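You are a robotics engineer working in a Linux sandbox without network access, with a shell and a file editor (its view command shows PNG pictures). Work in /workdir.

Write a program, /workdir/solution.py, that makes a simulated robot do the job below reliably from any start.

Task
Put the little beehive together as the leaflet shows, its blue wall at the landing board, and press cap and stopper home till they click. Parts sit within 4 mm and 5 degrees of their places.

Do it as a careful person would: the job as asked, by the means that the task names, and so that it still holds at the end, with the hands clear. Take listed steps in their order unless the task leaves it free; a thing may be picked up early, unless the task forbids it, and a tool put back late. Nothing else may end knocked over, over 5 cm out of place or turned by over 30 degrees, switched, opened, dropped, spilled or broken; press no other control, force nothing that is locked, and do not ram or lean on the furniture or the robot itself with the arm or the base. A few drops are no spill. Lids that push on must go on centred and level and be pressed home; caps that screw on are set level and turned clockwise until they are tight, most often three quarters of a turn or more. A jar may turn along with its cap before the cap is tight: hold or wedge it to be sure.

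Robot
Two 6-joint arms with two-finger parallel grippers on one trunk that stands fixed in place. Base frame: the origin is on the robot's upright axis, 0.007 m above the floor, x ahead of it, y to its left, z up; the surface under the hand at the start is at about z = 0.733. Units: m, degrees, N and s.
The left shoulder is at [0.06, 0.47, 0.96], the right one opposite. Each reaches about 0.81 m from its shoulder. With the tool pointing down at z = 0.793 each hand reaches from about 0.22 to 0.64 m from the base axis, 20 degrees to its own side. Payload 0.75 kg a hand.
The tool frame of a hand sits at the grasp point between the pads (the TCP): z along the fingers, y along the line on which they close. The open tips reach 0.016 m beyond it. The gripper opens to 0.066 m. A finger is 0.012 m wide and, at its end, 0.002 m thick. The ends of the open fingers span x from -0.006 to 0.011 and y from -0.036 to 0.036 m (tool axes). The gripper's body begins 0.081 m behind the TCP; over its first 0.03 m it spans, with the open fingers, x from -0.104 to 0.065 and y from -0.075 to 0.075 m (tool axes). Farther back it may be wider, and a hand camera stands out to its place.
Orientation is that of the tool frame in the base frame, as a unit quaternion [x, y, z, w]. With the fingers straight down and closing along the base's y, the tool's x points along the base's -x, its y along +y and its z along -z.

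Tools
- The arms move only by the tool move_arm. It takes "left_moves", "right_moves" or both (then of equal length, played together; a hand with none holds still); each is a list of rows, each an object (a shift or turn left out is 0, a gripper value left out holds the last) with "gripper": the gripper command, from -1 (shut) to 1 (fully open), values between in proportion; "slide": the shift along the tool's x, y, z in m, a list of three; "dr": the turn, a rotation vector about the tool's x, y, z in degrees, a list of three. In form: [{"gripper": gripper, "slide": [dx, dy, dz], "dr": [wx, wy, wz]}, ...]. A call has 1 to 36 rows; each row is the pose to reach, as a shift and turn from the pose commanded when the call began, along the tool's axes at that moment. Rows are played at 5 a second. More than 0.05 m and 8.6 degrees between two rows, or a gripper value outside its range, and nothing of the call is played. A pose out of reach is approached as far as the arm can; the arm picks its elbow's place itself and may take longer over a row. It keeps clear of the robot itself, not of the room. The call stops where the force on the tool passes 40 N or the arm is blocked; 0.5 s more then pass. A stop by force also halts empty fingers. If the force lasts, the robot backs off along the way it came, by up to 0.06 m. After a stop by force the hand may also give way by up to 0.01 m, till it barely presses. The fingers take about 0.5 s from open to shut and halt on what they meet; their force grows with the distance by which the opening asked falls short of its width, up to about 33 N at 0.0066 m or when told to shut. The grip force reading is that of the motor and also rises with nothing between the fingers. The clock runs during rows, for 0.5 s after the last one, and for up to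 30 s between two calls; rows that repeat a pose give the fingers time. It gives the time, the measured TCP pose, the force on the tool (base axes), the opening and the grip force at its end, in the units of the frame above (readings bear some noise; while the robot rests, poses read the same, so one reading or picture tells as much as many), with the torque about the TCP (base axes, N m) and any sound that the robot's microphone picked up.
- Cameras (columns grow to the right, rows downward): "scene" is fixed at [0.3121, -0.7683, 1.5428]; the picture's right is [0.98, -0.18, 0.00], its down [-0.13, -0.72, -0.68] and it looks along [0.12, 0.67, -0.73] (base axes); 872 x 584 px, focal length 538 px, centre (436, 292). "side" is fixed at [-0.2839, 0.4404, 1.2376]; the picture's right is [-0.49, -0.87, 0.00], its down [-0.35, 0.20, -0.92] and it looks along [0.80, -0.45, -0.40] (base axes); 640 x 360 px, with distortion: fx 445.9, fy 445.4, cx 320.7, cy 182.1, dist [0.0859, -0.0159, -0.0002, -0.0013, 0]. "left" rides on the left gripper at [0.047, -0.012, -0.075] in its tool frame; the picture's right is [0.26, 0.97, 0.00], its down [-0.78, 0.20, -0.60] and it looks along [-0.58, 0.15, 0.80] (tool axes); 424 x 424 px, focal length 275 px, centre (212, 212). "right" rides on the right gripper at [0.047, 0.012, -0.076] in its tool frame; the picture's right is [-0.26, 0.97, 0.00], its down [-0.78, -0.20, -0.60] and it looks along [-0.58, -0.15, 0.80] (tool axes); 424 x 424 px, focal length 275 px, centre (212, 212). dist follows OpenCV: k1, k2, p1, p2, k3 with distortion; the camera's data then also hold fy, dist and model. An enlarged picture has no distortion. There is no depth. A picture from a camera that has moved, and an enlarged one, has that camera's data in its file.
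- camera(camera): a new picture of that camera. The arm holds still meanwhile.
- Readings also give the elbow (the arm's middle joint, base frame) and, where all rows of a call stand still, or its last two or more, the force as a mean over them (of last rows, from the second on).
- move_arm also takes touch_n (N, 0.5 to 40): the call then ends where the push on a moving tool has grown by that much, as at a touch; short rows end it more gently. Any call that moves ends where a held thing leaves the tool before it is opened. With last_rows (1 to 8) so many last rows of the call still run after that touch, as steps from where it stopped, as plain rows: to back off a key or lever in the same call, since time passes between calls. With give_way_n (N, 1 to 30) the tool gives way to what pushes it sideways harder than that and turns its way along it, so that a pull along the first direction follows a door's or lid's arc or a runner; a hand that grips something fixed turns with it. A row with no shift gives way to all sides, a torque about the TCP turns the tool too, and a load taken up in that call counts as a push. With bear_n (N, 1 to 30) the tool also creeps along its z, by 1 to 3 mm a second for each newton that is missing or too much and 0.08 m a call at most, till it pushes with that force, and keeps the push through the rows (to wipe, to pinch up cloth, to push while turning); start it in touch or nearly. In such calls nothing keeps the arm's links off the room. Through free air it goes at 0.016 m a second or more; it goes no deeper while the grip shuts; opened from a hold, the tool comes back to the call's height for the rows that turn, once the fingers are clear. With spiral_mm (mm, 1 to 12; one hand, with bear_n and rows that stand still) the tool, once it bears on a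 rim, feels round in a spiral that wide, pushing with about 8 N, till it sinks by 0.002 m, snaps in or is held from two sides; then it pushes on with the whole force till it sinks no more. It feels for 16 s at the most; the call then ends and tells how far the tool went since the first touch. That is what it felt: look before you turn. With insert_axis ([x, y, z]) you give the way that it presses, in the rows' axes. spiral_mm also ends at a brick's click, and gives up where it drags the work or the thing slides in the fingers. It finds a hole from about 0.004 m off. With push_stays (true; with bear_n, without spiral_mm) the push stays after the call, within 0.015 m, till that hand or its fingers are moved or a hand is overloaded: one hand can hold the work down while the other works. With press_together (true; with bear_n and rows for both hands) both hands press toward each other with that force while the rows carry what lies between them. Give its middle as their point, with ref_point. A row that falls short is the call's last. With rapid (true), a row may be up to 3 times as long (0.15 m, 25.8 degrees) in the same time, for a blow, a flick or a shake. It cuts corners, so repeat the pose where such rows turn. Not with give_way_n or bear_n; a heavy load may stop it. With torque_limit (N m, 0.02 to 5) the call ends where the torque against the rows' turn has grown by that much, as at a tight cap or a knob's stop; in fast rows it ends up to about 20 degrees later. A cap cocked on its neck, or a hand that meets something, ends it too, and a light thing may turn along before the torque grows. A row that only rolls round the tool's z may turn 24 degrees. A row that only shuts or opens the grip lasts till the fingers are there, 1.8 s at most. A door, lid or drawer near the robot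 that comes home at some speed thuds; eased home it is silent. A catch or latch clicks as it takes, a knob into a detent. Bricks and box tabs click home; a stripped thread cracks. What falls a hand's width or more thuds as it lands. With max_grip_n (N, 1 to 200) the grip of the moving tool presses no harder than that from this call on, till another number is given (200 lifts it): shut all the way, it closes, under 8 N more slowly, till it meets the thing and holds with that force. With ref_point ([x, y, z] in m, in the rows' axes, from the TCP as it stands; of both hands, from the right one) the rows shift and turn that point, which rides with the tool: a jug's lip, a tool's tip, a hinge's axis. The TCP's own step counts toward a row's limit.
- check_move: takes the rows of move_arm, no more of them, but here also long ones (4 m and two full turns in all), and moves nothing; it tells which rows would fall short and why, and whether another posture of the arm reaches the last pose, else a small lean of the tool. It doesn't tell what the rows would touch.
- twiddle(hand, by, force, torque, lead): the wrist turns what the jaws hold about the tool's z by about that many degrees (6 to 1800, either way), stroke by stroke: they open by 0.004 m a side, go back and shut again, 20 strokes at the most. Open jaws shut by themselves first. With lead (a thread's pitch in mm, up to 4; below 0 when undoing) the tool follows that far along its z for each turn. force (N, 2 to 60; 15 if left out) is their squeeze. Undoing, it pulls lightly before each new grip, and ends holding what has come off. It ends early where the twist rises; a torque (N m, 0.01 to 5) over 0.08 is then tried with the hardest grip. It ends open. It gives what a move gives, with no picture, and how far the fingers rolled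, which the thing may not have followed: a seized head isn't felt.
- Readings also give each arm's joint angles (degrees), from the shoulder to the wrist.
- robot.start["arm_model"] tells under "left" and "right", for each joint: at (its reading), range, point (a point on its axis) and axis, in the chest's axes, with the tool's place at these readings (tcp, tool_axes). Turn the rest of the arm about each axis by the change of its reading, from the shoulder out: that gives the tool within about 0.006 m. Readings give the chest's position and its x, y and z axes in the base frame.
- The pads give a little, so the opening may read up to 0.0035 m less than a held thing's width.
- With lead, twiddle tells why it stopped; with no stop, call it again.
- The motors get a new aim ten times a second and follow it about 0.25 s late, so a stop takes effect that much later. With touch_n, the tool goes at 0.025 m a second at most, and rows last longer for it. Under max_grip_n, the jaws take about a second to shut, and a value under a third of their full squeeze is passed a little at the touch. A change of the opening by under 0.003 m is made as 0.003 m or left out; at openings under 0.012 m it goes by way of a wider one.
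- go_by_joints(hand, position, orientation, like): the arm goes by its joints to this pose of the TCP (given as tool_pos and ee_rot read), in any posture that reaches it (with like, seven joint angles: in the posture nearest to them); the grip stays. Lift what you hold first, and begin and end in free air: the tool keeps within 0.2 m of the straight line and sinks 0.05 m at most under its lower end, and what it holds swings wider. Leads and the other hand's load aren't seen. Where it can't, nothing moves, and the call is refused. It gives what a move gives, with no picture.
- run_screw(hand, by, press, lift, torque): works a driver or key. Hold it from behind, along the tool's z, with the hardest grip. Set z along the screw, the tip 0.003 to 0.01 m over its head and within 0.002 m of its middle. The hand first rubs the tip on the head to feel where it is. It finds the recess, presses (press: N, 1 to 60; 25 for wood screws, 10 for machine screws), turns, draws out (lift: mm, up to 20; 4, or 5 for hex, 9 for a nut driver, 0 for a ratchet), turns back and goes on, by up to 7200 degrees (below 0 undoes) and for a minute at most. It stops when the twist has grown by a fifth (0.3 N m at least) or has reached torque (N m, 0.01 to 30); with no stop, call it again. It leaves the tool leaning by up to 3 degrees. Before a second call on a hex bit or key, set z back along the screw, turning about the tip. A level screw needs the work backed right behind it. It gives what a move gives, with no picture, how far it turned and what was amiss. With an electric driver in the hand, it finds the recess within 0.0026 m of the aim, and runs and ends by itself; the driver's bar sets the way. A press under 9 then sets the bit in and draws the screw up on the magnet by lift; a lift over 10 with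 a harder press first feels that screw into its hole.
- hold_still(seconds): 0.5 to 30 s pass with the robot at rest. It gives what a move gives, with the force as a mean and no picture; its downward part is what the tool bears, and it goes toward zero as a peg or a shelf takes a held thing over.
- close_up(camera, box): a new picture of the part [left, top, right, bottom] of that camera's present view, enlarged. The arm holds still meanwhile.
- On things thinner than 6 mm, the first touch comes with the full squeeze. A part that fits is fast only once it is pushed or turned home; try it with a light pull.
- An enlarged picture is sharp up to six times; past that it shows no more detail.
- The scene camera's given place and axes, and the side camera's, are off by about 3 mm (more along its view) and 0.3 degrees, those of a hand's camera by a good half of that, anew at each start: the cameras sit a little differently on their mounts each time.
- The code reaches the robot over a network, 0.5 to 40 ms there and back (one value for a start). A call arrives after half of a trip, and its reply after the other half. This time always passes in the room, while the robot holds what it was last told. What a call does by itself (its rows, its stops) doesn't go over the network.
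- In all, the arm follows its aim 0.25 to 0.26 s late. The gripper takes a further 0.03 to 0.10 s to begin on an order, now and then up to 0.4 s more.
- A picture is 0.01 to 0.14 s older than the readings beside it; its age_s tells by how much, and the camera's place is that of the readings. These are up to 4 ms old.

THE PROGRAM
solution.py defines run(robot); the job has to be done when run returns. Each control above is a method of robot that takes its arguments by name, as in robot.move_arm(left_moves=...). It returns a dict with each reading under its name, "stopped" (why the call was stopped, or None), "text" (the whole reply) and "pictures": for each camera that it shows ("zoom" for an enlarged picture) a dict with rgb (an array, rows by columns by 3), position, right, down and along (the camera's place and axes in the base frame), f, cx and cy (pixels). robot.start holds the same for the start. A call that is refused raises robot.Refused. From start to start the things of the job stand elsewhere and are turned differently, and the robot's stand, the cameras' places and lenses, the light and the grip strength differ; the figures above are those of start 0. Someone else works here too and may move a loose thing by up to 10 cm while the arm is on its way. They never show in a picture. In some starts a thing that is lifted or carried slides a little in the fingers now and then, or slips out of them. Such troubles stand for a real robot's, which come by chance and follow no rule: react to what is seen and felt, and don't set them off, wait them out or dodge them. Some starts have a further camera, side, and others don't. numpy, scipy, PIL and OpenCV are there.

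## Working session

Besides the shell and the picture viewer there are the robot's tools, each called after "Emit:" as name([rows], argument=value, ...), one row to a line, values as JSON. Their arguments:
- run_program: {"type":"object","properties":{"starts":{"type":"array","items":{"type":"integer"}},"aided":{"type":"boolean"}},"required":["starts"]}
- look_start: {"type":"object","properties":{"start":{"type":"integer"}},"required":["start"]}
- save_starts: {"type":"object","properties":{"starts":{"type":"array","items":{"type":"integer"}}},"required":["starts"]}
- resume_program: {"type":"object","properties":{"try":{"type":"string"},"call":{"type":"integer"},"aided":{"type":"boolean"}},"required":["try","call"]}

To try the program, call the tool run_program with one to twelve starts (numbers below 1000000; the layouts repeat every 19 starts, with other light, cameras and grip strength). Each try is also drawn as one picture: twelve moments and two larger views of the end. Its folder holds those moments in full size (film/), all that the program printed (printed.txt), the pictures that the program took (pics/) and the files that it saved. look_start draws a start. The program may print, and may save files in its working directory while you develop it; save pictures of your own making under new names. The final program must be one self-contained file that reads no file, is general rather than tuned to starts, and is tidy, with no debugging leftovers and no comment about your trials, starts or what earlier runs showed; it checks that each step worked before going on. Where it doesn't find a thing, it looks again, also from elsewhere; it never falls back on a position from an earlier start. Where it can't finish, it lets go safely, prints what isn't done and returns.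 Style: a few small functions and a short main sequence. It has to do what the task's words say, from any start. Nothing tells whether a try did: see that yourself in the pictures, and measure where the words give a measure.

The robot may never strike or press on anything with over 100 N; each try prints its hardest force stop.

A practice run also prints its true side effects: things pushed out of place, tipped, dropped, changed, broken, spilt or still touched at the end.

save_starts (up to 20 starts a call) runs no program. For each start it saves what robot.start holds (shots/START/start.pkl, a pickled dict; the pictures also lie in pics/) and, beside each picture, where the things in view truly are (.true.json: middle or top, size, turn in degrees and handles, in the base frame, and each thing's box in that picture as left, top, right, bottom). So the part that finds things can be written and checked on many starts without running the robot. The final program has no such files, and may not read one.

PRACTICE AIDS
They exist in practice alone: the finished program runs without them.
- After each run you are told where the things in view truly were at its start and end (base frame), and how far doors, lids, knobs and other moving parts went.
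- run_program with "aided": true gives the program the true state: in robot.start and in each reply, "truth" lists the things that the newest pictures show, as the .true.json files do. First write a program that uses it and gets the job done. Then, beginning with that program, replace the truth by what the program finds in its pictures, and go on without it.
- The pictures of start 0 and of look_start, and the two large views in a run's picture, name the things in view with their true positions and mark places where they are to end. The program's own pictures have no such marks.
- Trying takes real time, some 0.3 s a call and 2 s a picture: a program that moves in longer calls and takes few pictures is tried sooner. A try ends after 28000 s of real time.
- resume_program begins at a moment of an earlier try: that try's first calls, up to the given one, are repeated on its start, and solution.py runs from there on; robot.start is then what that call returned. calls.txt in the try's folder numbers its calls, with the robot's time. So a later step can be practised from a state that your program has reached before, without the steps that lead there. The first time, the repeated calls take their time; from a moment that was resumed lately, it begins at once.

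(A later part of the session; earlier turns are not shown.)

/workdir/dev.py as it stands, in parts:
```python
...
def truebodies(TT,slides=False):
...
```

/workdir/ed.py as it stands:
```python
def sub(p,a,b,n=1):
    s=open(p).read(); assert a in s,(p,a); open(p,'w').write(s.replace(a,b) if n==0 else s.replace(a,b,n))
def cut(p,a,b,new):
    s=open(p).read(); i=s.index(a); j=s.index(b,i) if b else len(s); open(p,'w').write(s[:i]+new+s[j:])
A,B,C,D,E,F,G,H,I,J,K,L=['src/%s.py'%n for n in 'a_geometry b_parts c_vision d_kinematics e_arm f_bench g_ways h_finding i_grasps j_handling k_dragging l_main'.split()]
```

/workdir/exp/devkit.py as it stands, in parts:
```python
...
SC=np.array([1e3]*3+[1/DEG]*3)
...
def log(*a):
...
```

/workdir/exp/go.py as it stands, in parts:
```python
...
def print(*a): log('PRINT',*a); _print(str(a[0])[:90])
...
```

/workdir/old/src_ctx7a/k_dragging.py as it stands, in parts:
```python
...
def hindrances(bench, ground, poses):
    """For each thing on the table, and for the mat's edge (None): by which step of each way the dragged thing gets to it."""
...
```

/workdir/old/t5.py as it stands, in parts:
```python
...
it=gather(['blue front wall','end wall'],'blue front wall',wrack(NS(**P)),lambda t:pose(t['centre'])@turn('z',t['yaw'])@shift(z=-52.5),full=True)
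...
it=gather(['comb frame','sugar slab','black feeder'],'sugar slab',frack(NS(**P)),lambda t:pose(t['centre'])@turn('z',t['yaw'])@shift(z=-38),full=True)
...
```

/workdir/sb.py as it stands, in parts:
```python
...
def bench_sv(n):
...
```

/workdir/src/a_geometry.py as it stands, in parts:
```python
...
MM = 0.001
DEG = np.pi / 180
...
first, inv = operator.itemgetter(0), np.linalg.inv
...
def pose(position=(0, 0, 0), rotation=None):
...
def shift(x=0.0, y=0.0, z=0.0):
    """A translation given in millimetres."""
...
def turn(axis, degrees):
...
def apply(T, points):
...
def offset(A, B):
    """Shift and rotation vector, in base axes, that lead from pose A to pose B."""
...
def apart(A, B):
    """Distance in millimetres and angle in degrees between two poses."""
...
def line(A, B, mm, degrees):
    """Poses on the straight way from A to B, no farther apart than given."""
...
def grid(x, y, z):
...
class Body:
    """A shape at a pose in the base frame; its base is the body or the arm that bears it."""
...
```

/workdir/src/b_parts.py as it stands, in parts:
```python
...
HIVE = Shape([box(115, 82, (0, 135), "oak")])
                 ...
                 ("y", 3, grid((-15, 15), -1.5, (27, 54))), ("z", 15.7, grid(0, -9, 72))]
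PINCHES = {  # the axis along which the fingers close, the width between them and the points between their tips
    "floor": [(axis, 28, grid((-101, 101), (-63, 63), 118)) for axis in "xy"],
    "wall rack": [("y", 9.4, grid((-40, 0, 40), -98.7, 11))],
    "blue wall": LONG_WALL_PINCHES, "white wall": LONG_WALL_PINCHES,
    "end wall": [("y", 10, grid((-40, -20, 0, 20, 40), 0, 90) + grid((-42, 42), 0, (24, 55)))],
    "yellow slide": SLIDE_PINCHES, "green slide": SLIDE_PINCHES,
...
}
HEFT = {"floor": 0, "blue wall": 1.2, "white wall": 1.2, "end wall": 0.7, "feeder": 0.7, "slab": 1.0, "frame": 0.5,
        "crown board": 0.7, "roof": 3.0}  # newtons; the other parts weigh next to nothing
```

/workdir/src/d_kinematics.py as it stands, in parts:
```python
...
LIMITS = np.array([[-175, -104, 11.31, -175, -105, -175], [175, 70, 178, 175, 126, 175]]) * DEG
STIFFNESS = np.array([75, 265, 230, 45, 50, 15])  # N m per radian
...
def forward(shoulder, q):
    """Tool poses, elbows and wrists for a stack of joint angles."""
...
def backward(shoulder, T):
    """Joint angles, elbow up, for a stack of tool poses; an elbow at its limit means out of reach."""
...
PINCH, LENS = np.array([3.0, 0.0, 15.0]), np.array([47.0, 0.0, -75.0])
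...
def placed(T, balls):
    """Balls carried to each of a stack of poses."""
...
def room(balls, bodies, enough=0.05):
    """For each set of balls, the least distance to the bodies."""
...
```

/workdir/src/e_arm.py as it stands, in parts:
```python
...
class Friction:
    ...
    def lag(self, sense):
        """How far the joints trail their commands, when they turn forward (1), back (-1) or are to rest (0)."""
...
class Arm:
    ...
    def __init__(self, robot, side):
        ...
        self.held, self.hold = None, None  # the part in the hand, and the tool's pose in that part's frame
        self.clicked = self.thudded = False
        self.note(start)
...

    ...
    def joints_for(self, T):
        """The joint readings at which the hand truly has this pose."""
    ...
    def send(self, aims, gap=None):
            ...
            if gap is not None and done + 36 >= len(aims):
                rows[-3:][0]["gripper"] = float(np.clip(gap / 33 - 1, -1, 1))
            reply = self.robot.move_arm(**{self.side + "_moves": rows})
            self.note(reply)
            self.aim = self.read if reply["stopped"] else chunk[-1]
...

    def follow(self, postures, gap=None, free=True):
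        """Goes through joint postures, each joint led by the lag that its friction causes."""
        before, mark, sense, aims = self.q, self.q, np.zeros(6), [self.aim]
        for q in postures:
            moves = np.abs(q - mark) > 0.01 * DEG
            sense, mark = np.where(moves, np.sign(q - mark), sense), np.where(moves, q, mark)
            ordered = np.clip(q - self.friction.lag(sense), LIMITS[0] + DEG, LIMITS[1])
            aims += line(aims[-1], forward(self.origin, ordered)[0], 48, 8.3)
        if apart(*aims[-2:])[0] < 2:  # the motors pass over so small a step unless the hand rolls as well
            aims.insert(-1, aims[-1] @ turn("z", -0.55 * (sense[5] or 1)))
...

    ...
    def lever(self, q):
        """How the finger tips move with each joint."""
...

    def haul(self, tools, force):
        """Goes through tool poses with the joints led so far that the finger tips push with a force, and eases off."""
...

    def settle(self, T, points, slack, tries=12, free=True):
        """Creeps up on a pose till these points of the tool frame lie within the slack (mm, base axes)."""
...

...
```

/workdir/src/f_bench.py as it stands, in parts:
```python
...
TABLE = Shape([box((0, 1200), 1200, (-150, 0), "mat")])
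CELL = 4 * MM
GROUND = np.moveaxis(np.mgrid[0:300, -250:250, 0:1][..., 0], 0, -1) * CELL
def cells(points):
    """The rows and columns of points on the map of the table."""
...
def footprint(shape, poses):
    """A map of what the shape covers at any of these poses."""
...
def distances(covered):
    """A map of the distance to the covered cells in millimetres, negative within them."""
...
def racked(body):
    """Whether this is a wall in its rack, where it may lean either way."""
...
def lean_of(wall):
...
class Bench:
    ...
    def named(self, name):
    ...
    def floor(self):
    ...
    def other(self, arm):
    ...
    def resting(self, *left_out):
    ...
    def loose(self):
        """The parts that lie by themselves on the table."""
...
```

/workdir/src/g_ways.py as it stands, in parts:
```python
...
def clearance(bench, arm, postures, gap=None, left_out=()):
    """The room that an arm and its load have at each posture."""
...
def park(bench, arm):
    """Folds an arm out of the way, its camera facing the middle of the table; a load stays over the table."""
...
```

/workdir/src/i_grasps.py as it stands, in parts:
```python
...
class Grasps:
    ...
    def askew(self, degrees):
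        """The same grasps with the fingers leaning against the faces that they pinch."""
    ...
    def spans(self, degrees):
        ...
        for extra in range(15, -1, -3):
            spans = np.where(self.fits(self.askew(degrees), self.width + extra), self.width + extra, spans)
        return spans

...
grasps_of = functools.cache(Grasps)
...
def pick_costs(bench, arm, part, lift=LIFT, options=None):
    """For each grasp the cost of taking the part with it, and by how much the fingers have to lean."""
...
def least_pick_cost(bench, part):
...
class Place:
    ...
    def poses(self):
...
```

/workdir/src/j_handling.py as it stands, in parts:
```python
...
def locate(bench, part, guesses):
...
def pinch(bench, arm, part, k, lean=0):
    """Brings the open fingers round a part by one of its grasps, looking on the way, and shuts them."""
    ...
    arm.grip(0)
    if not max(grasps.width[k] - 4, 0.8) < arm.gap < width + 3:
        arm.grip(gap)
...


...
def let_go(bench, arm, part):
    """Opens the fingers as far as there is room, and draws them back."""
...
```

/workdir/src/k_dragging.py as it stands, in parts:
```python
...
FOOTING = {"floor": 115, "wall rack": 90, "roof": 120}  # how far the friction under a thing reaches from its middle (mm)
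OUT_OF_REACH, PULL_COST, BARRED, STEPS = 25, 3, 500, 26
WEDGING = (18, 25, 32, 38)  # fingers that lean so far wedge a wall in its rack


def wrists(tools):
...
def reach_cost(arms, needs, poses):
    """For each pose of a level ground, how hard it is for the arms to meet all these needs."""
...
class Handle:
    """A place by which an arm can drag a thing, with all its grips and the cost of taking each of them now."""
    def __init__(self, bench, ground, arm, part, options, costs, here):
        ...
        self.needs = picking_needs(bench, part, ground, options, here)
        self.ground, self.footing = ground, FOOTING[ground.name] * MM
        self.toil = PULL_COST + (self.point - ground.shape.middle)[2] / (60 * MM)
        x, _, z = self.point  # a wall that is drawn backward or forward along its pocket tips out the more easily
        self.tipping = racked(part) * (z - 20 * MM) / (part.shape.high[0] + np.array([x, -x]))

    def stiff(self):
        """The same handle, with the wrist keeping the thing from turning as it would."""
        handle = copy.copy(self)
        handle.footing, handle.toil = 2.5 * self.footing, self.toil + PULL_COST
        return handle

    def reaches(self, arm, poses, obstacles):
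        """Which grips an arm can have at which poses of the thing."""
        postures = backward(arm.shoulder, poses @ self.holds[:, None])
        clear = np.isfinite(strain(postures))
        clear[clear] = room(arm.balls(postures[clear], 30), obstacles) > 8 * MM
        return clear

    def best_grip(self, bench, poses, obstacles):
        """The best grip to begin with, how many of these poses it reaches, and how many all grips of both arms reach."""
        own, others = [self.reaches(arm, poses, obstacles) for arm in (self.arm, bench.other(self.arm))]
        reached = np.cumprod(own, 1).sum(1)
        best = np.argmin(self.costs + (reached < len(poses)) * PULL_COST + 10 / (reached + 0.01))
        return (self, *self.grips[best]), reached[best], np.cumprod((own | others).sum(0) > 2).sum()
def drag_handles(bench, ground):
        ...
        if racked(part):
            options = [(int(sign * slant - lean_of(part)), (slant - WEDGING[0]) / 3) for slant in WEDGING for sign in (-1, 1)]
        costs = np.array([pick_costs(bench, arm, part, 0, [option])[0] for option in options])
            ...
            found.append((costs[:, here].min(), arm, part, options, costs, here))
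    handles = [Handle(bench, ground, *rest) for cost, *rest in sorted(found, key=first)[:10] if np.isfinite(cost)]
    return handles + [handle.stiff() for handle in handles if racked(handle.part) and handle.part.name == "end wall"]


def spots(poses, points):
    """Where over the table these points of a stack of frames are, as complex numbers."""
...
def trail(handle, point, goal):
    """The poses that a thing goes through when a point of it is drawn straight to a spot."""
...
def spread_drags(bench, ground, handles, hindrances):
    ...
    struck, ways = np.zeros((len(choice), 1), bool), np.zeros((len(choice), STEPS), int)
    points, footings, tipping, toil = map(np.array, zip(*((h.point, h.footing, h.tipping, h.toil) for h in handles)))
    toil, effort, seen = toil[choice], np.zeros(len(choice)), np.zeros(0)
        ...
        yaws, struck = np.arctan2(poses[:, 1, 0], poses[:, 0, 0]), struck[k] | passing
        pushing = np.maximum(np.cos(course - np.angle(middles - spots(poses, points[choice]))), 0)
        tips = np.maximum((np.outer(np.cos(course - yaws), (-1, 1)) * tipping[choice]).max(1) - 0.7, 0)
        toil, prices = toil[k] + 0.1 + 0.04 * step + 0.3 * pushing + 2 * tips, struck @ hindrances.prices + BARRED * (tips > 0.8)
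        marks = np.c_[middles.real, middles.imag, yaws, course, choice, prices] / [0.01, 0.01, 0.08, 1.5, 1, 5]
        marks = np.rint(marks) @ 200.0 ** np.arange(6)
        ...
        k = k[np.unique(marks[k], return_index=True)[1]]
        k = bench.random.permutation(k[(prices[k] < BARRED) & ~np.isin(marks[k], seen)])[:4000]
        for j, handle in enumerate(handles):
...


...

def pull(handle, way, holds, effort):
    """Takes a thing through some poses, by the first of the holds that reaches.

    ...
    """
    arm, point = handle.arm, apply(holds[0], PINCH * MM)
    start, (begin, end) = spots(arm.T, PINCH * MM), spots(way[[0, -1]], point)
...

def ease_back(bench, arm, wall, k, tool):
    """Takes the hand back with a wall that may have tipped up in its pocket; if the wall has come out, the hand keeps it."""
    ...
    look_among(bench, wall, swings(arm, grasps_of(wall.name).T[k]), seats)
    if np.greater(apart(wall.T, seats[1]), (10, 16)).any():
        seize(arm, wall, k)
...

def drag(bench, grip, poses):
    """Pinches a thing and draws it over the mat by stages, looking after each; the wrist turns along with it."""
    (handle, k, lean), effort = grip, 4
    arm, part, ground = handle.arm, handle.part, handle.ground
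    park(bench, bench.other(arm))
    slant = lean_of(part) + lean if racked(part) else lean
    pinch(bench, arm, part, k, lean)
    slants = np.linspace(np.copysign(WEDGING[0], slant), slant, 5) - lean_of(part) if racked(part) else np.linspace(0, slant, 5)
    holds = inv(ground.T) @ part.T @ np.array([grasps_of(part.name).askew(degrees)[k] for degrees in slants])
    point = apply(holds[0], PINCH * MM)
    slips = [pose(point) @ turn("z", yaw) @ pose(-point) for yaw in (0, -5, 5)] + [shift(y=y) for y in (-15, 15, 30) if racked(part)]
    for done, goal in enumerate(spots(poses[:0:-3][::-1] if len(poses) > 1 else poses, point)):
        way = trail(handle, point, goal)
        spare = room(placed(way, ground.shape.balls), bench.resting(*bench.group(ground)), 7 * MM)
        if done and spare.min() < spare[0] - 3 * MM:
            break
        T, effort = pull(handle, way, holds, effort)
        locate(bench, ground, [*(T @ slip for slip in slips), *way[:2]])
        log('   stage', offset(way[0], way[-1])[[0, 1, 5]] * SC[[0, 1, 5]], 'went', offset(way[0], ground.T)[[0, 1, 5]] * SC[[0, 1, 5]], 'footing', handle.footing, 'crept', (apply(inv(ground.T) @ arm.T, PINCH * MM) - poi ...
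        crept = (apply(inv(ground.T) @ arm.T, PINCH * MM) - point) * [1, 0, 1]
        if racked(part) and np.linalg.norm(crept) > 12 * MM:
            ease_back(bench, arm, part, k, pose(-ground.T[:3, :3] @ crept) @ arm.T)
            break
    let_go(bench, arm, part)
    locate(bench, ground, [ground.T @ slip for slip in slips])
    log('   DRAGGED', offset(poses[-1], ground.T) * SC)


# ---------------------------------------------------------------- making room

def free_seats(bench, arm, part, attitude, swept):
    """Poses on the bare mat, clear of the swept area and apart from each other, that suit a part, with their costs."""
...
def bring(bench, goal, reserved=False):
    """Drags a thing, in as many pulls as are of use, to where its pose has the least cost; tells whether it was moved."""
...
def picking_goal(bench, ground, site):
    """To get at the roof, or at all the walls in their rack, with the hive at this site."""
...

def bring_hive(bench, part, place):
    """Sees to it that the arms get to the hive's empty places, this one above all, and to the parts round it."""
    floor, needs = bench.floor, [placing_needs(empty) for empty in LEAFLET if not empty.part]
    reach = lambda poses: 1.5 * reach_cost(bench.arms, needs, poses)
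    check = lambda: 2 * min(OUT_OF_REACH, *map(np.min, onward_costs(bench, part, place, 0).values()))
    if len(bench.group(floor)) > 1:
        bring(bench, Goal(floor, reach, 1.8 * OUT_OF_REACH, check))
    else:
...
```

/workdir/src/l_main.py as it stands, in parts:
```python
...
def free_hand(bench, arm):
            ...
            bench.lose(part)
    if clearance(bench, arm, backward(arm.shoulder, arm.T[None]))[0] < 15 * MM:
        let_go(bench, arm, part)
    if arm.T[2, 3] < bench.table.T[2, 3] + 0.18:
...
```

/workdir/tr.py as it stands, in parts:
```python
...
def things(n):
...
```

View /workdir/v/a.jpg

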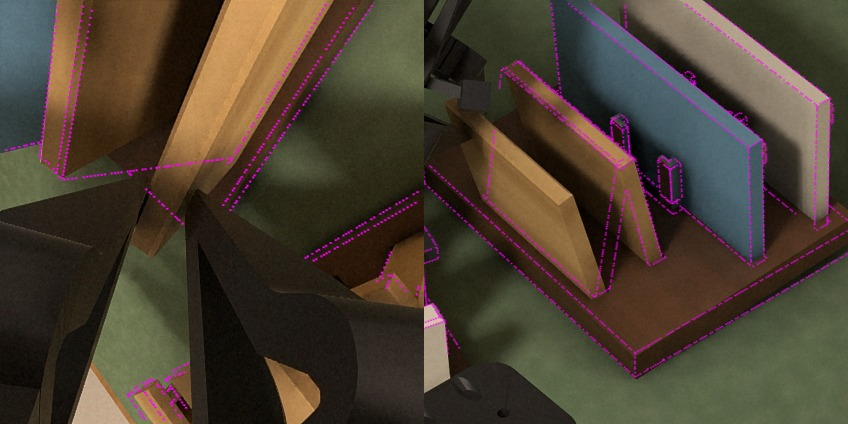

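```bash
cd /workdir && cat lb.py sb.py sn.py | cut -c1-220; ls *.py | tr '\n' ' '; cat par
```

```text
"""offline bench of a layout"""
from dev import *
from mock import Mock
LAY=pickle.load(open('/workdir/v/lay.pkl','rb'))
def bench_of(n):
    r=Mock(n,globals()); bench=Bench(r); B=truebodies(things(n),True); bench.bodies=B
    bench.table.T=shift(z=bench.named('floor')[0].T[2,3]/MM)
    for k,T in LAY[n].items(): B.append(Body(k,SHAPES[k],T))
    for b in B:
        if 'wall' in b.name and b.name!='wall rack': b.base=bench.named('wall rack')[0]
        if b.name in('frame','slab','feeder') and b.T[2,3]>bench.table.T[2,3]+0.003 and bench.named('frame rack'): b.base=bench.named('frame rack')[0]
    return bench
"""offline bench from the offline survey"""
from tm import *
from rp import Replay
def bench_sv(n):
    r=Replay(n); m=Mock(n,globals()); m.start=r.start; m.st={k:v for k,v in m.start.items() if k!='pictures'}
    m.aim={h:pose(m.st[h+'_tool_pos'],Rotation.from_quat(m.st[h+'_ee_rot']).as_matrix()) for h in('left','right')}
    bench=Bench(m); B,bench.mat,bench.table.T,L,E=pickle.load(open(f'/workdir/v/sv{n}.pkl','rb'))
    r.goto(bench,0); bench.lens=View(r.pic); bench.lens.T=L
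    bench.bodies=[Body(k,SHAPES[k],T) for k,T,_ in B]
    for b,(_,_,k) in zip(bench.bodies,B): b.base=None if k is None else bench.bodies[k]
    for a,e in zip(bench.arms,E): a.errors=e
    for b in bench.bodies: bench.mat|=footprint(b.shape,[b.T])
    bench.rim=cv2.convexHull(max(cv2.findContours(np.uint8(bench.mat),0,2)[0],key=cv2.contourArea)); bench.beyond=distances(cv2.fillConvexPoly(np.zeros_like(bench.mat,np.uint8),cv2.convexHull(np.vstack([bench.rim[:,0],np
    return bench
def tmap(bench,n,extra=()):
    im=topmap(bench,n,extra); x,y=np.mgrid[0.95:0.1:-1/S,0.65:-0.95:-1/S]; off=(bench.mat_room()<0)[cells(np.dstack([x,y]))]
    im[off]=im[off]//2; return im
if __name__=='__main__':
    os.remove('v/a.jpg'); mont([tmap(bench_sv(int(n)),n) for n in sys.argv[1:]],'v/a.jpg',3,1)
"""load a snapshot offline: bench=snapshot('034_start118',285)"""
from dr import *
def snapshot(run,n):
    _,bench,L=U(open(f'/workdir/runs/{run}/snap{n:04d}.pkl','rb')).load()
    for p,l in zip(LEAFLET,L): p.base,p.part=l
    if not hasattr(bench,'beyond'): bench.beyond=distances(cv2.fillConvexPoly(np.zeros_like(bench.mat,np.uint8),cv2.convexHull(np.vstack([bench.rim[:,0],np.column_stack(cells(TRUNK.corners)[::-1])])),1)>0)
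    return bench
G['log']=print; G['SC']=SC=np.array([1e3]*3+[1/DEG]*3)
np.set_printoptions(precision=1,suppress=True,linewidth=200)
def topmap(bench,extra=(),f='v/a.jpg',K=2.4):
    m=bench.mat_room(); im=np.zeros(m.shape+(3,),np.uint8); im[m>0]=(70,90,70); im[bench.mat]=(110,150,110); im=cv2.resize(im,None,fx=K,fy=K,interpolation=cv2.INTER_NEAREST)
    P=lambda p:np.int32(((p[...,:2]-GROUND[0,0,:2])/CELL+.5)[...,::-1]*K)
    for b in bench.bodies: cv2.polylines(im,[cv2.convexHull(P(b.corners))],True,(255,255,255),1)
    for s,T in extra: cv2.polylines(im,[cv2.convexHull(P(apply(T,s.corners)))],True,(255,0,255),1)
    for a in bench.arms: cv2.circle(im,tuple(map(int,P(a.shoulder))),int(.72/CELL*K),(255,255,0),1)
    Image.fromarray(im[::-1,::-1]).save(f)
build.py calib.py dev.py dr.py ed.py fl.py fo.py fw.py lay.py lb.py lk.py mock.py mock2.py mont.py r_.py rl.py rl2.py rp.py sb.py sn.py solution.py t1.py t10.py t11.py t12.py t13.py t14.py t15.py t16.py t17.py t18.py t19.py t2.py t20.py t3.py t4.py t5.py t6.py t7.py t8.py t9.py tm.py tr.py zo.py #!/bin/bash
# par script.py : all 19 layouts on two cpus
export OMP_NUM_THREADS=1 OPENBLAS_NUM_THREADS=1
python3 $1 0 1 2 3 4 5 6 7 8 9 > /tmp/a.txt 2>&1 & python3 $1 10 11 12 13 14 15 16 17 18 > /tmp/b.txt 2>&1; wait; cat /tmp/a.txt /tmp/b.txt
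```

```bash
cd /workdir && cat tr.py; cat > rk.py <<'EOF'
"""rack-only benches from the truth of starts 0..94: bench_rk(n)"""
from sb import *
from tr import things
_B={}
def bench_rk(n):
    if n%19 not in _B: _B[n%19]=bench_sv(n%19)
    b=copy.copy(_B[n%19]); B=truebodies(things(n),True); b.bodies=B; b.random=np.random.default_rng(0)
    b.table=Body('table',TABLE,shift(z=b.floor.T[2,3]/MM))
    for a in b.arms: a.errors=a.errors*0
    for x in B:
        if 'wall' in x.name and x.name!='wall rack': x.base=b.named('wall rack')[0]
        if x.name in('frame','slab','feeder') and x.T[2,3]>b.table.T[2,3]+0.003 and b.named('frame rack'): x.base=b.named('frame rack')[0]
    M=b.named('wall rack')[0].T@inv(_B[n%19].named('wall rack')[0].T); b.mat=_B[n%19].mat[cells(apply(inv(M),GROUND.reshape(-1,3)).reshape(GROUND.shape))]
    for x in B: b.mat|=footprint(x.shape,[x.T])
    return b
if __name__=='__main__':
    np.set_printoptions(precision=0,suppress=True)
    for n in range(95):
        b=bench_rk(n); r=b.named('wall rack')[0]; c=picking_goal(b,r,np.eye(4)).estimate(r.T[None])[0]
        if c>25:
            f=b.named('frame rack')[0]; P=apply(inv(r.T),f.corners)[:,:2]*1e3; P=np.unique(P.round(),axis=0); P=P[np.argsort(-P[:,1])[:2]]
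            print(n,n%19,'c %.0f'%c,'sh',*[apply(inv(r.T),a.shoulder)[:2]*1e3 for a in b.arms],'fr',*P,'floor',apply(inv(r.T),b.floor.T[:3,3])[:2]*1e3)
EOF
export OMP_NUM_THREADS=1; python3 rk.py
```

```text
import json,glob,sys
def things(n):
    out={}
    for f in sorted(glob.glob(f'shots/{n}/pics/*.true.json')):
        for t in json.load(open(f))['things']:
            out[(t['name'],tuple(t.get('centre',t.get('top'))))]=t
    return list(out.values())
if __name__=='__main__':
    import collections
    D=collections.defaultdict(list)
    for n in range(19):
        for t in things(n): D[t['name']].append((n,t))
    for k,v in D.items():
        print(k,v[0][1]['size'], [x for x in v[0][1] if x not in('name','centre','size','yaw','tilt','foot_top_z','box')])
        if k in('comb frame','end wall','white back wall'): continue
        print('  '+' | '.join(f"{n}:{t['centre'][0]:.2f},{t['centre'][1]:.2f},{t['centre'][2]:.3f} {t['yaw']:.0f}"+(f" t{t['tilt']}" if t['tilt'] else '') for n,t in v))
2 2 c 87 sh [-513. -556.] [ 427. -588.] fr [-229. -158.] [  31. -190.] floor [ 296. -110.]
3 3 c 79 sh [-235. -618.] [ 701. -536.] fr [-141. -125.] [ 118. -166.] floor [276. -54.]
5 5 c 117 sh [ -32. -704.] [ 798. -263.] fr [ 178. -134.] [ -75. -207.] floor [263.  88.]
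8 8 c 54 sh [-254. -613.] [ 685. -564.] fr [ -78. -185.] [ 184. -199.] floor [290.  -3.]
10 10 c 88 sh [-264. -627.] [ 662. -464.] fr [  95. -119.] [-157. -191.] floor [311. -10.]
11 11 c 233 sh [  92. -782.] [ 880. -270.] fr [-134. -131.] [ 128. -144.] floor [272. -16.]
14 14 c 156 sh [-344. -666.] [ 596. -682.] fr [-163. -116.] [  93. -175.] floor [301. -46.]
15 15 c 151 sh [  -7. -735.] [ 808. -265.] fr [ 171. -111.] [ -81. -183.] floor [270.  60.]
16 16 c 36 sh [-341. -559.] [ 597. -624.] fr [-158. -117.] [  98. -176.] floor [309.  -3.]
21 2 c 87 sh [-513. -556.] [ 427. -588.] fr [-229. -158.] [  31. -190.] floor [ 296. -110.]
22 3 c 33 sh [-181. -573.] [ 756. -491.] fr [-141. -125.] [ 118. -166.] floor [276. -54.]
24 5 c 115 sh [ -32. -704.] [ 798. -263.] fr [ 178. -134.] [ -75. -207.] floor [263.  88.]
25 6 c 47 sh [ -18. -698.] [ 788. -214.] fr [ 150. -144.] [-102. -216.] floor [251.  75.]
27 8 c 78 sh [-254. -613.] [ 685. -564.] fr [ -78. -185.] [ 184. -199.] floor [290.  -3.]
29 10 c 87 sh [-264. -627.] [ 662. -464.] fr [  95. -119.] [-157. -191.] floor [311. -10.]
30 11 c 232 sh [  92. -782.] [ 880. -270.] fr [-134. -131.] [ 128. -144.] floor [272. -16.]
31 12 c 36 sh [-502. -495.] [ 402. -754.] fr [-139. -119.] [-195. -220.] floor [ 278. -119.]
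34 15 c 153 sh [  -7. -735.] [ 808. -265.] fr [ 171. -111.] [ -81. -183.] floor [270.  60.]
35 16 c 36 sh [-341. -559.] [ 597. -624.] fr [-158. -117.] [  98. -176.] floor [309.  -3.]
37 18 c 271 sh [  -3. -801.] [ 849. -404.] fr [-177. -140.] [  81. -186.] floor [ 315. -105.]
40 2 c 87 sh [-513. -556.] [ 427. -588.] fr [-229. -158.] [  31. -190.] floor [ 296. -110.]
41 3 c 79 sh [-235. -618.] [ 701. -536.] fr [-141. -125.] [ 118. -166.] floor [276. -54.]
46 8 c 54 sh [-254. -613.] [ 685. -564.] fr [ -78. -185.] [ 184. -199.] floor [290.  -3.]
47 9 c 45 sh [-190. -671.] [ 699. -366.] fr [ 132. -153.] [-128. -189.] floor [256.  -5.]
48 10 c 87 sh [-264. -627.] [ 662. -464.] fr [  95. -119.] [-157. -191.] floor [311. -10.]
50 12 c 36 sh [-502. -495.] [ 402. -754.] fr [-139. -119.] [-195. -220.] floor [ 278. -119.]
52 14 c 156 sh [-344. -666.] [ 596. -682.] fr [-163. -116.] [  93. -175.] floor [301. -46.]
55 17 c 42 sh [-166. -597.] [ 738. -338.] fr [ 142. -140.] [-110. -213.] floor [304.  59.]
59 2 c 87 sh [-513. -556.] [ 427. -588.] fr [-229. -158.] [  31. -190.] floor [ 296. -110.]
60 3 c 79 sh [-235. -618.] [ 701. -536.] fr [-141. -125.] [ 118. -166.] floor [276. -54.]
62 5 c 115 sh [ -32. -704.] [ 798. -263.] fr [ 178. -134.] [ -75. -207.] floor [263.  88.]
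65 8 c 54 sh [-254. -613.] [ 685. -564.] fr [ -78. -185.] [ 184. -199.] floor [290.  -3.]
67 10 c 88 sh [-264. -627.] [ 662. -464.] fr [  95. -119.] [-157. -191.] floor [311. -10.]
68 11 c 234 sh [  92. -782.] [ 880. -270.] fr [-134. -131.] [ 128. -144.] floor [272. -16.]
71 14 c 156 sh [-344. -666.] [ 596. -682.] fr [-163. -116.] [  93. -175.] floor [301. -46.]
73 16 c 36 sh [-341. -559.] [ 597. -624.] fr [-158. -117.] [  98. -176.] floor [309.  -3.]
74 17 c 42 sh [-166. -597.] [ 738. -338.] fr [ 143. -140.] [-109. -212.] floor [305.  59.]
77 1 c 205 sh [ -55. -766.] [ 797. -368.] fr [-131. -188.] [ 132. -188.] floor [271. -54.]
78 2 c 87 sh [-513. -556.] [ 427. -588.] fr [-229. -158.] [  31. -190.] floor [ 296. -110.]
79 3 c 79 sh [-235. -618.] [ 701. -536.] fr [-141. -125.] [ 118. -166.] floor [276. -54.]
81 5 c 115 sh [ -32. -704.] [ 798. -263.] fr [ 178. -134.] [ -75. -207.] floor [263.  88.]
82 6 c 46 sh [ -18. -698.] [ 788. -214.] fr [ 150. -144.] [-102. -216.] floor [251.  75.]
86 10 c 88 sh [-264. -627.] [ 662. -464.] fr [  95. -119.] [-157. -191.] floor [311. -10.]
87 11 c 232 sh [  92. -782.] [ 880. -270.] fr [-134. -131.] [ 128. -144.] floor [272. -16.]
90 14 c 156 sh [-344. -666.] [ 596. -682.] fr [-163. -116.] [  93. -175.] floor [301. -46.]
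93 17 c 42 sh [-166. -597.] [ 738. -338.] fr [ 142. -140.] [-110. -213.] floor [304.  59.]
```

```bash
cd /workdir && ./dq 039_start129 | grep -v "PINCH [a-z]* end wall lean -\?[0-9] \|PINCH [a-z]* roof" | cut -c1-130 | tail -n +8; ./dq 039_start118 0 500 | grep "stage\|DRAGGED" | cut -c1-100
```

```text
254 stage [-32.3 -7.3 -8.1] went [-31.3 -15.4 -9.7] footing 0.115 crept [0. -0.2 -0.2]
255 hauled [-3.4 -1.9 -1.] read [10.2 5.7 -0.3] gap 28.0 short [3.9 2.7 -0.7 0.3 -0.2 0.4]
262 stage [-34.4 -19.5 -1.4] went [-37.6 -23. -1.9] footing 0.115 crept [0.1 -0.3 0.7]
263 hauled [-1.2 -1.1 -1.] read [9.3 6.8 -2.9] gap 28.0 short [4.4 -1.5 -0.7 0.1 0.4 -1.5]
271 stage [-29.3 -25.8 2.9] went [-35.7 -22. 4.7] footing 0.115 crept [-0. -0.4 0.7]
272 hauled [-0.6 -0.6 -1.] read [7.2 5.7 -3.2] gap 28.0 short [3.2 -2.7 -1. -0.3 0.3 -1.7]
280 stage [-29.4 -29.3 2.7] went [-35.4 -23. 4.9] footing 0.115 crept [-0.1 -0.6 0.8]
289 DRAGGED [-6.5 6.8 -0.2 0. 0. 2.4]
289 drag plan wall rack merit 7.2 from 159.6 [8.8 114.6 -60.] 14 of 14
290 PINCH left end wall lean 25 at [40. 2.2 91.] z [-0.3 0.4 -0.9] 16.0 q [-40.3 54.6 45.5 22.4 59.9 -111.9]
305 hauled [-0. 2.8 -3.] read [6.6 -12.7 7.] gap 10.8 short [12.2 18. -0.1 0.7 -0.3 -0.1]
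313 stage [-1.7 13.2 -9.9] went [-10.4 0.8 -5.5] footing 0.09 crept [0.4 -2.9 0.7]
314 hauled [2.9 4.1 -5.] read [1.4 -10.5 10.] gap 10.3 short [7.1 7.9 -0.1 0.3 -0.5 -0.9]
322 stage [16.3 25.2 -21.7] went [14.2 23.9 -16.4] footing 0.09 crept [-0.4 -3.1 0.3]
323 hauled [3.2 4.8 -5.4] read [-3. -6.2 15.] gap 10.3 short [5.3 2.9 0.5 -0.4 -1. -0.7]
331 stage [11.4 21.9 -18.7] went [9.8 24.5 -14.5] footing 0.09 crept [-0.6 -3.2 0.]
332 hauled [0.8 6.8 -3.8] read [-15.3 -3.3 8.8] gap 10.1 short [5. 2.6 0.4 -0.7 -0.8 0.6]
340 stage [-0.8 29.1 -15.2] went [-3.7 26.6 -13.2] footing 0.09 crept [-0.6 -3.6 0.3]
341 hauled [-0.3 8.3 -2.] read [-13. -5.5 10.2] gap 9.0 short [4.1 -3.5 0.6 -0.9 -0.5 1.]
349 stage [-4.7 37.5 -12.3] went [-10.4 34.9 -13.4] footing 0.09 crept [1.1 -3.9 -1.3]
358 DRAGGED [-11.8 -8.8 0.1 0. 0. -3.6]
724 PRINT the yellow slide has shifted in the fingers
738 PRINT stopped in row 31 (right hand): the held thing left the tool; 
767 PRINT the yellow slide is out of reach
776 PRINT the yellow slide is out of reach
782 PRINT the yellow slide is out of reach
788 PRINT the yellow slide is out of reach
791 drag plan floor merit 15.8 from 18.9 [-20.7 -43.6 -13.9] 5 of 5
838 hauled [1. -3.5 -1.] read [14.3 10. 1.4] gap 9.4 short [-0.5 -8.4 0. -0.3 0.5 -0.4]
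845 stage [5.6 -20.7 -4.9] went [7.4 -11.9 -5.2] footing 0.115 crept [1.4 0.1 0.1]
846 hauled [-3.1 -3.5 -1.] read [11.7 5.5 0.3] gap 9.4 short [-0.7 2.3 -0.3 0.1 0.1 -0.1]
853 stage [-26.5 -30. -10.7] went [-24.7 -32. -11.] footing 0.115 crept [1.6 -0.2 0.1]
862 DRAGGED [2.9 -0.1 -0.1 0. 0. -2.3]
1822 drag plan wall rack merit 0.0 from 48.4 [-1.4 -108.3 46.6] 13 of 13
1823 PINCH left wall rack lean 10 at [40. -97.7 11.2] z [-0.3 0.2 -1.] 12.4 q [-13.7 56.3 56.1 -8.7 51.2 -7.5]
1839 hauled [0.9 -3.8 -1.] read [-13.8 10.2 2.3] gap 8.6 short [-0.7 -0.1 1.1 0.2 -0. -0.4]
1847 stage [11.8 -44. 5.9] went [12.7 -43.8 6.8] footing 0.09 crept [-1.5 -0. -1.4]
1848 hauled [-0.8 -3. -1.] read [-9.4 8.6 2.4] gap 9.0 short [0.5 -0.8 1.4 -0.3 -0.2 1.1]
1855 stage [-3.1 -24.6 12.6] went [-5.6 -25.7 11.2] footing 0.09 crept [-1. 0. -1.1]
1856 hauled [-0.3 -3. -1.] read [-1.4 3.7 3.6] gap 9.4 short [-1.8 -0.7 0.8 -0.3 0.1 1.]
1862 stage [1.1 -25.3 13.2] went [3.1 -25.3 12.7] footing 0.09 crept [-0.6 0.1 -0.9]
1863 hauled [-2. -2.1 -1.] read [-8.6 10.4 4.] gap 9.0 short [-0.3 -2.8 0.6 -0.6 -0.4 1.4]
1871 PRINT the wall rack is not where it was
1879 PRINT missing []
219 stage [1.9 -16.9 4.5] went [-3.6 -12.3 4.5] footing 0.115 crept [-0. -0. 0.3]
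228 stage [-0.8 -43.8 7.] went [-5.9 -46.3 8.5] footing 0.115 crept [-0.1 0. 0.3]
237 stage [-18.2 -31.3 -4.9] went [-18.9 -32.8 -5.3] footing 0.115 crept [-0.1 -0.1 0.3]
246 stage [-22.7 -24.2 -6.5] went [-21.1 -28.6 -7.9] footing 0.115 crept [-0.1 -0.2 0.3]
255 DRAGGED [-3.4 -2.1 -0.1 0. 0. 1.3]
```

```bash
cd /workdir && cat > /tmp/e.py <<'EOF'
from ed import *
# joint speed near stretch
sub(E,'''        before, mark, sense, aims = self.q, self.q, np.zeros(6), [self.aim]
''','''        before, mark, sense, aims, ordered = self.q, self.q, np.zeros(6), [self.aim], backward(self.origin, self.aim)
''')
sub(E,'''            ordered = np.clip(q - self.friction.lag(sense), LIMITS[0] + DEG, LIMITS[1])
            aims += line(aims[-1], forward(self.origin, ordered)[0], 48, 8.3)
''','''            last, ordered = ordered, np.clip(q - self.friction.lag(sense), LIMITS[0] + DEG, LIMITS[1])
            rows = int(abs(np.log(ordered[2] / last[2])) / 0.08) + 1  # a stretched elbow that bends fast reads as a blow
            for T in forward(self.origin, np.linspace(last, ordered, rows + 1)[1:])[0]:
                aims += line(aims[-1], T, 48, 8.3)
''')
cut(E,"    def haul(","    def settle(",'''    def haul(self, tools, force, lead=0):
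        """Goes through tool poses with the joints led so far that the finger tips push with a force, and eases off.

        Gives by how much the joints still fell short.
        """
        postures = [self.joints_for(T) for a, b in zip([self.T, *tools], tools) for T in line(a, b, 6, 3)]
        postures += postures[-1:] * max(5 - len(postures), 1)
        self.follow([q + min((k + 1) / 4, 1) * (lead + force @ self.lever(q) / STIFFNESS) for k, q in enumerate(postures)], free=False)
        log('   hauled', force, 'read', self.force, 'gap', self.gap, 'short', offset(self.T, tools[-1]) * SC)
        short = postures[-1] - self.q
        self.follow([self.q], free=False)
        return short

''')
sub(B,'''grid((-42, 42), 0, (24, 55)))],''','''grid((-42, 42), 0, (24, 55, 72)))],''')
sub(B,'''    "wall rack": [("y", 9.4, grid((-40, 0, 40), -98.7, 11))],''','''    "wall rack": [("y", 9.4, grid((-40, 0, 40), -98.7, 11)), ("round", 0, grid((-80, -40, 0, 40, 80), -116, 8))],''')
sub(B,"the width between them and the points between their tips","the width between them (none to push) and the points between their tips")
sub(B,'''HEFT = {"floor": 0, "blue wall": 1.2, "white wall": 1.2, "end wall": 0.7, "feeder": 0.7, "slab": 1.0, "frame": 0.5,
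        "crown''','''HEFT = {"floor": 4.5, "wall rack": 4, "blue wall": 1.2, "white wall": 1.2, "end wall": 0.7, "feeder": 0.7, "slab": 1.0,
        "frame": 0.5, "crown''')
sub(I,'''self.width + extra, spans)
        return spans''','''self.width + extra, spans)
        return np.where((self.width > 0) | (degrees == 0), spans, np.inf)''')
sub(J,"    if not max(grasps.width[k] - 4, 0.8) < arm.gap < width + 3:","    if grasps.width[k] and not max(grasps.width[k] - 4, 0.8) < arm.gap < width + 3:")
sub(K,"WEDGING = (18, 25, 32, 38)  # fingers that lean so far wedge a wall in its rack\n",
 "SLANTS = (10, 18, 25, 32, 38)  # how far the fingers may lean that drag the rack by a wall\nCOURSES = np.exp(1j * np.arange(0, 360, 5) * DEG)\n")
cut(K,"        self.ground, self.footing = ground","    def reaches(",'''        self.ground, self.footing = ground, FOOTING[ground.name] * MM
        self.toil, self.pushes = PULL_COST + (self.point - ground.shape.middle)[2] / (60 * MM), not grasps.width[here].any()

    def tipping(self, courses):
        """How hard a wall has to be held down, for the force with which it is drawn along its pocket."""
        x, _, z = self.point
        return racked(self.part) * np.abs(courses.real) * (z - 20 * MM) / (self.part.shape.high[0] - np.sign(courses.real) * x)

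    @property
    def awkward(self):
        """What a step costs on each of the courses, as the thing itself has them."""
        angle = lambda point: np.abs(np.angle(COURSES * spots(np.eye(4), point - self.point).conj())) / DEG
        slipping = self.pushes * angle(np.clip(self.point, self.ground.shape.low, self.ground.shape.high))
        return (np.interp(angle(self.ground.shape.middle), (0, 90), (0.3, 0)) + np.interp(slipping, (15, 32, 33), (0, 0.6, BARRED))
                + np.interp(self.tipping(COURSES), (0.35, 1, 1.01), (0, 1.6, BARRED)))

    def stiff(self):
        """The same handle, with the wrist keeping the thing from turning as it would."""
        handle = copy.copy(self)
        handle.footing, handle.toil = 2.5 * self.footing, self.toil + PULL_COST
        return handle

''')
sub(K,"(slant - WEDGING[0]) / 3) for slant in WEDGING for","(slant - SLANTS[0]) / 4) for slant in SLANTS for")
sub(K,'''    handles = [Handle(bench, ground, *rest) for cost, *rest in sorted(found, key=first)[:10] if np.isfinite(cost)]
    return handles + [handle.stiff() for handle in handles if racked(handle.part) and handle.part.name == "end wall"]
''','''    handles = [Handle(bench, ground, *rest) for cost, *rest in sorted(found, key=first)[:12] if np.isfinite(cost)]
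    return handles + [handle.stiff() for handle in handles if racked(handle.part) and handle.point[1] < -80 * MM]
''')
sub(K,"points, footings, tipping, toil = map(np.array, zip(*((h.point, h.footing, h.tipping, h.toil)","points, footings, awkward, toil = map(np.array, zip(*((h.point, h.footing, h.awkward, h.toil)")
cut(K,"        pushing = np.maximum(np.cos(","        marks = np.c_[",'''        toil = toil[k] + 0.1 + 0.04 * step + awkward[choice, np.int32(np.rint((course - yaws) / (5 * DEG))) % len(COURSES)]
        prices = struck @ hindrances.prices
''')
sub(K,"k[(prices[k] < BARRED) &","k[(prices[k] + toil[k] < BARRED) &")
cut(K,"def pull(handle","def ease_back",'''def pull(handle, way, holds, lead):
    """Takes a thing through some poses by the first of the holds that reaches; gives its likely pose and the joints' next lead."""
    arm, point, group = handle.arm, apply(holds[0], PINCH * MM), [handle.ground, *handle.load]
    start, (begin, end) = spots(arm.T, PINCH * MM), spots(way[[0, -1]], point)
    tools = pose(np.array([(start - begin).real, (start - begin).imag, 0])) @ way[1:] @ holds[:, None]
    tools = tools[np.argmin(np.maximum(np.linalg.norm(wrists(tools) - arm.shoulder, axis=2).max(1), 0.59))]
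    slid = np.diff(spots(way[[0, -1]], handle.ground.shape.centre))[0]
    push = 0.8 * sum(HEFT.get(body.name, 0) for body in group) * slid / np.sqrt(abs(slid * (end - begin)))
    press = 0.5 * handle.tipping(push / (way[0, :2, 0] @ [1, 1j]))
    short = arm.haul(tools, np.array([push.real, push.imag, -press]), lead)
    return trail(handle, point, begin + spots(arm.T, PINCH * MM) - start)[-1], np.clip(0.8 * lead + 0.7 * short, -2 * DEG, 2 * DEG)


''')
sub(K,"arm, point, group = handle.arm, apply(holds[0], PINCH * MM), [handle.ground, *handle.load]","arm, point = handle.arm, apply(holds[0], PINCH * MM)")
sub(K,"0.8 * sum(HEFT.get(body.name, 0) for body in group) * slid","handle.friction * slid")
sub(K,"        self.toil, self.pushes =","        self.friction = 0.8 * sum(HEFT.get(body.name, 0) for body in bench.group(ground))\n        self.toil, self.pushes =")
sub(K,"(10, 16)).any()","(10, 24)).any()")
cut(K,"def drag(bench","# ---------------------------------------------------------------- making room",'''def drag(bench, grip, poses):
    """Pinches a thing and draws it over the mat by stages, looking after each; the wrist turns along with it."""
    (handle, k, lean), lead = grip, 0
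    arm, part, ground = handle.arm, handle.part, handle.ground
    park(bench, bench.other(arm))
    slant = lean_of(part) + lean if racked(part) else lean
    pinch(bench, arm, part, k, lean)
    slants = np.linspace(np.copysign(SLANTS[0], slant), slant, 6) - lean_of(part) if racked(part) else np.linspace(0, slant, 6)
    holds = inv(ground.T) @ part.T @ np.array([grasps_of(part.name).askew(degrees)[k] for degrees in slants])
    holds = shift(y=9 * handle.pushes) @ holds
    point = apply(holds[0], PINCH * MM)
    slips = [pose(point) @ turn("z", yaw) @ pose(-point) for yaw in (0, -5, 5)] + [shift(y=y) for y in (-15, 15, 30) if racked(part)]
    for done, goal in enumerate(poses[:0:-3][::-1] if len(poses) > 1 else poses):
        way = trail(handle, point, spots(goal, point))
        spare = room(placed(way, ground.shape.balls), bench.resting(*bench.group(ground)), 7 * MM)
        if done and (spare.min() < spare[0] - 3 * MM or apart(way[-1], goal)[1] > 15):
            break
        T, lead = pull(handle, way, holds, lead)
        locate(bench, ground, [*(T @ slip for slip in slips), *way[:2]])
        log('   stage', offset(way[0], way[-1])[[0, 1, 5]] * SC[[0, 1, 5]], 'went', offset(way[0], ground.T)[[0, 1, 5]] * SC[[0, 1, 5]], 'footing', handle.footing, 'crept', (apply(inv(ground.T) @ arm.T, PINCH * MM) - point) * 1e3)
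        crept = (apply(inv(ground.T) @ arm.T, PINCH * MM) - point) * [1, not racked(part), 1]
        if np.linalg.norm(crept) > (9 + 10 * handle.pushes) * MM:
            if racked(part):
                ease_back(bench, arm, part, k, pose(-ground.T[:3, :3] @ crept) @ arm.T)
            break
    let_go(bench, arm, part)
    locate(bench, ground, [ground.T @ slip for slip in slips])
    log('   DRAGGED', offset(poses[-1], ground.T) * SC)


''')
# shadow
sub(K,'''def bring_hive(bench''','''def shadow_cost(bench, part):
    """Gives a quick estimate, for poses of the hive, of how much they add to the cost of picking up a part."""
    without, grasps, options = copy.copy(bench), grasps_of(part.name), [(2 * OUT_OF_REACH, distances(bench.mat & False))]
    without.bodies = bench.resting(*bench.group(bench.floor))
    for arm in bench.arms:
        costs, leans = pick_costs(without, arm, part)
        for k in np.argsort(costs)[:min(np.isfinite(costs).sum(), 30):2]:
            tools = part.T @ grasps.askew(leans[k])[k] @ [np.eye(4), shift(z=-50)]
            balls = arm.balls(backward(arm.shoulder, tools), grasps.width[k] + 8).reshape(-1, 4)
            balls, covered = balls[balls[:, 2] - balls[:, 3] < bench.table.T[2, 3] + HIVE.high[2]], np.zeros_like(bench.mat, np.uint8)
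            for row, column, radius in zip(*cells(balls), balls[:, 3]):
                cv2.circle(covered, (int(column), int(row)), int(radius / CELL), 1, -1)
            options.append((costs[k], distances(covered > 0)))
    ends = lambda poses: cells(placed(poses, np.array([(-40, 0, 0, 0), (40, 0, 0, 0)]) * MM))
    least = min(map(first, options))
    return lambda poses: np.min([cost + np.maximum(122 - away[ends(poses)].min(1), 0) for cost, away in options], 0) - least


def bring_hive(bench''')
sub(K,'''    reach = lambda poses: 1.5 * reach_cost(bench.arms, needs, poses)
''','''    begun = len(bench.group(floor)) > 1
    shadows = [shadow_cost(bench, body) for body in bench.loose() if (body is part or not begun) and least_pick_cost(bench, body) > 10]
    reach = lambda poses: 1.5 * reach_cost(bench.arms, needs, poses) + sum(shadow(poses) for shadow in shadows)
''')
sub(K,"    if len(bench.group(floor)) > 1:\n        bring(","    if begun:\n        bring(")
sub(L,'''    if clearance(bench, arm, backward(arm.shoulder, arm.T[None]))[0] < 15 * MM:
''','''    if arm.shut or clearance(bench, arm, backward(arm.shoulder, arm.T[None]))[0] < 15 * MM:
''')
sub(E,"        self.clicked = self.thudded = False","        self.clicked = self.thudded = self.shut = False")
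sub(E,'''float(np.clip(gap / 33 - 1, -1, 1))
''','''float(np.clip(gap / 33 - 1, -1, 1))
                self.shut = gap == 0
''')
EOF
PYTHONPATH=$PYTHONPATH:/workdir python3 /tmp/e.py; grep -n "self.low\|self.high" src/a_geometry.py | head -3; grep -n "grip(0)\|gap=0\|, 0)$" src/h_finding.py | head; export OMP_NUM_THREADS=1 OPENBLAS_NUM_THREADS=1; python3 build.py exp/devkit.py exp/go.py; (timeout 500 python3 t5.py 035_125 036_129 034_118 > /tmp/a.txt 2>&1 & timeout 500 python3 t5.py 036_132 14 15 5 > /tmp/b.txt 2>&1; wait); cat /tmp/a.txt /tmp/b.txt | cut -c1-220
```

```text
152:        self.low, self.high = self.corners.min(0), self.corners.max(0)
153:        self.middle, self.radius = (self.low + self.high) / 2, np.linalg.norm(self.high - self.low) / 2
159:        points = points[np.argsort(-np.linalg.norm((points - self.middle) / (self.high - self.low), axis=1))]
123:        total = -0.06 * np.maximum(-np.minimum(gap + 2, pocket + 14), 0) - 0.02 * np.maximum(np.minimum(gap, pocket) - 4, 0)
140:            old = np.repeat(poses, tries, 0)
   drag plan wall rack merit 13.3 from 235.6 [-158. -178.   22.] 20 of 20 try 1 2817 ['green slide']
   drag plan floor merit 16.1 from 668.7 [-168. -193.   24.] 2 of 20 try 0 67040 ['roof', 'yellow slide']
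   drag plan floor merit 15.9 from 545.8 [-153. -186.   21.] 18 of 18 try 1 70546 []
   drag plan wall rack merit 13.2 from 235.6 [-160. -176.   22.] 20 of 20 try 1 2525 ['green slide']
125 21s d 0.41 rack 244 22 
    [roof 0] [yell 0] left floor [101 -63 118] lean 5 f115 right floor [101 -63 118] lean 0 f115 [gree 2] left end wall [-40 -88 96] lean 32 f225
   drag plan wall rack merit 7.5 from 158.3 [  8. 111. -57.] 14 of 14 try 0 34586 []
   drag plan floor merit 22.4 from 323.8 [ -91. -145.   11.] 12 of 12 try 0 63580 ['green slide', 'cage']
   drag plan wall rack merit 7.5 from 158.3 [ 11. 108. -59.] 10 of 14 try 0 32258 []
   drag plan wall rack merit 6.4 from 43.4 [-13.  70. -21.] 6 of 6 try 0 39195 []
   drag plan wall rack merit 0.0 from 51.6 [  -2. -111.   51.] 13 of 13 try 0 21391 []
129 18s d 0.49 rack 28 14 
    [gree 1] [cage 0] right floor [101 -63 118] lean 0 f115 left end wall [ 42 -88 78] lean 18 f90 left end wall [ 42 -88 61] lean 10 f90 left wall rack [ 40 -99 11] lean 10 f90
   drag plan floor merit 19.3 from 407.0 [ -67. -308.  -57.] 26 of 26 try 0 50458 ['roof', 'crown board', 'cap']
118 8s d 0.46 rack 0 0 
    [crow 0] [roof 1] [cap 1] right floor [101 63 118] lean 0 f115
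   drag plan wall rack merit 14.3 from 277.4 [-105. -100.   77.] 6 of 18 try 0 4056 []
   drag plan floor merit 19.3 from 409.6 [-116.  -99.  -53.] 17 of 17 try 0 68767 []
   drag plan wall rack merit 14.1 from 277.4 [-107.  -99.   76.] 6 of 18 try 0 3101 []
   drag plan wall rack merit 13.2 from 229.8 [-83. -78.  55.] 10 of 13 try 0 3400 []
132 17s d 0.46 rack 138 67 
    right floor [-101 63 118] lean 10 f115 left end wall [-40 -88 96] lean 38 f90 left end wall [-42 -88 78] lean 25 f90
   drag plan wall rack merit 33.1 from 158.1 [ -15. -104.   34.] 10 of 10 try 8 5563 []
   drag plan floor merit 31.5 from 1022.4 [-134. -141.   61.] 21 of 21 try 0 60211 ['roof', 'yellow slide', 'cage', 'stopper', 'cap']
   drag plan roof merit 5.0 from 80.4 [ -50. -117.   -0.] 9 of 9 try 0 52857 []
   drag plan wall rack merit 19.4 from 158.1 [ -20. -115.   39.] 11 of 11 try 1 3334 []
14 20s d 0.52 white 9>0 | rack 128 39 
    right roof [-0 -0 55] lean -20 f120 [stop 0] [yell 1] [cage 0] [cap 1] right floor [101 -63 118] lean 0 f115 left end wall [-40 -46 96] lean 18 f90
   drag plan floor merit 19.9 from 86.5 [-90. -20.  28.] 10 of 10 try 0 64743 ['cap']
15 16s d 0.48 white 5>0 | blue  4>0 | rack 0 0 
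    [cap 1] right floor [-101 63 118] lean 0 f115
   drag plan wall rack merit 6.3 from 116.3 [-10.  83. -50.] 11 of 11 try 0 61942 []
   drag plan floor merit 24.9 from 305.5 [-113.  -74.  -24.] 12 of 12 try 0 50724 ['yellow slide', 'cage', 'cap']
   drag plan wall rack merit 6.3 from 116.3 [-12.  83. -50.] 11 of 11 try 0 56995 []
   drag plan wall rack merit 0.0 from 46.3 [ -1. -60.  36.] 8 of 8 try 0 49675 []
5 20s d 0.51 rack 29 14 
    [cage 0] [yell 0] [cap 1] right floor [101 -63 118] lean 0 f115 left end wall [ 42 -88 61] lean 10 f90 left wall rack [ 40 -99 11] lean 0 f90
```

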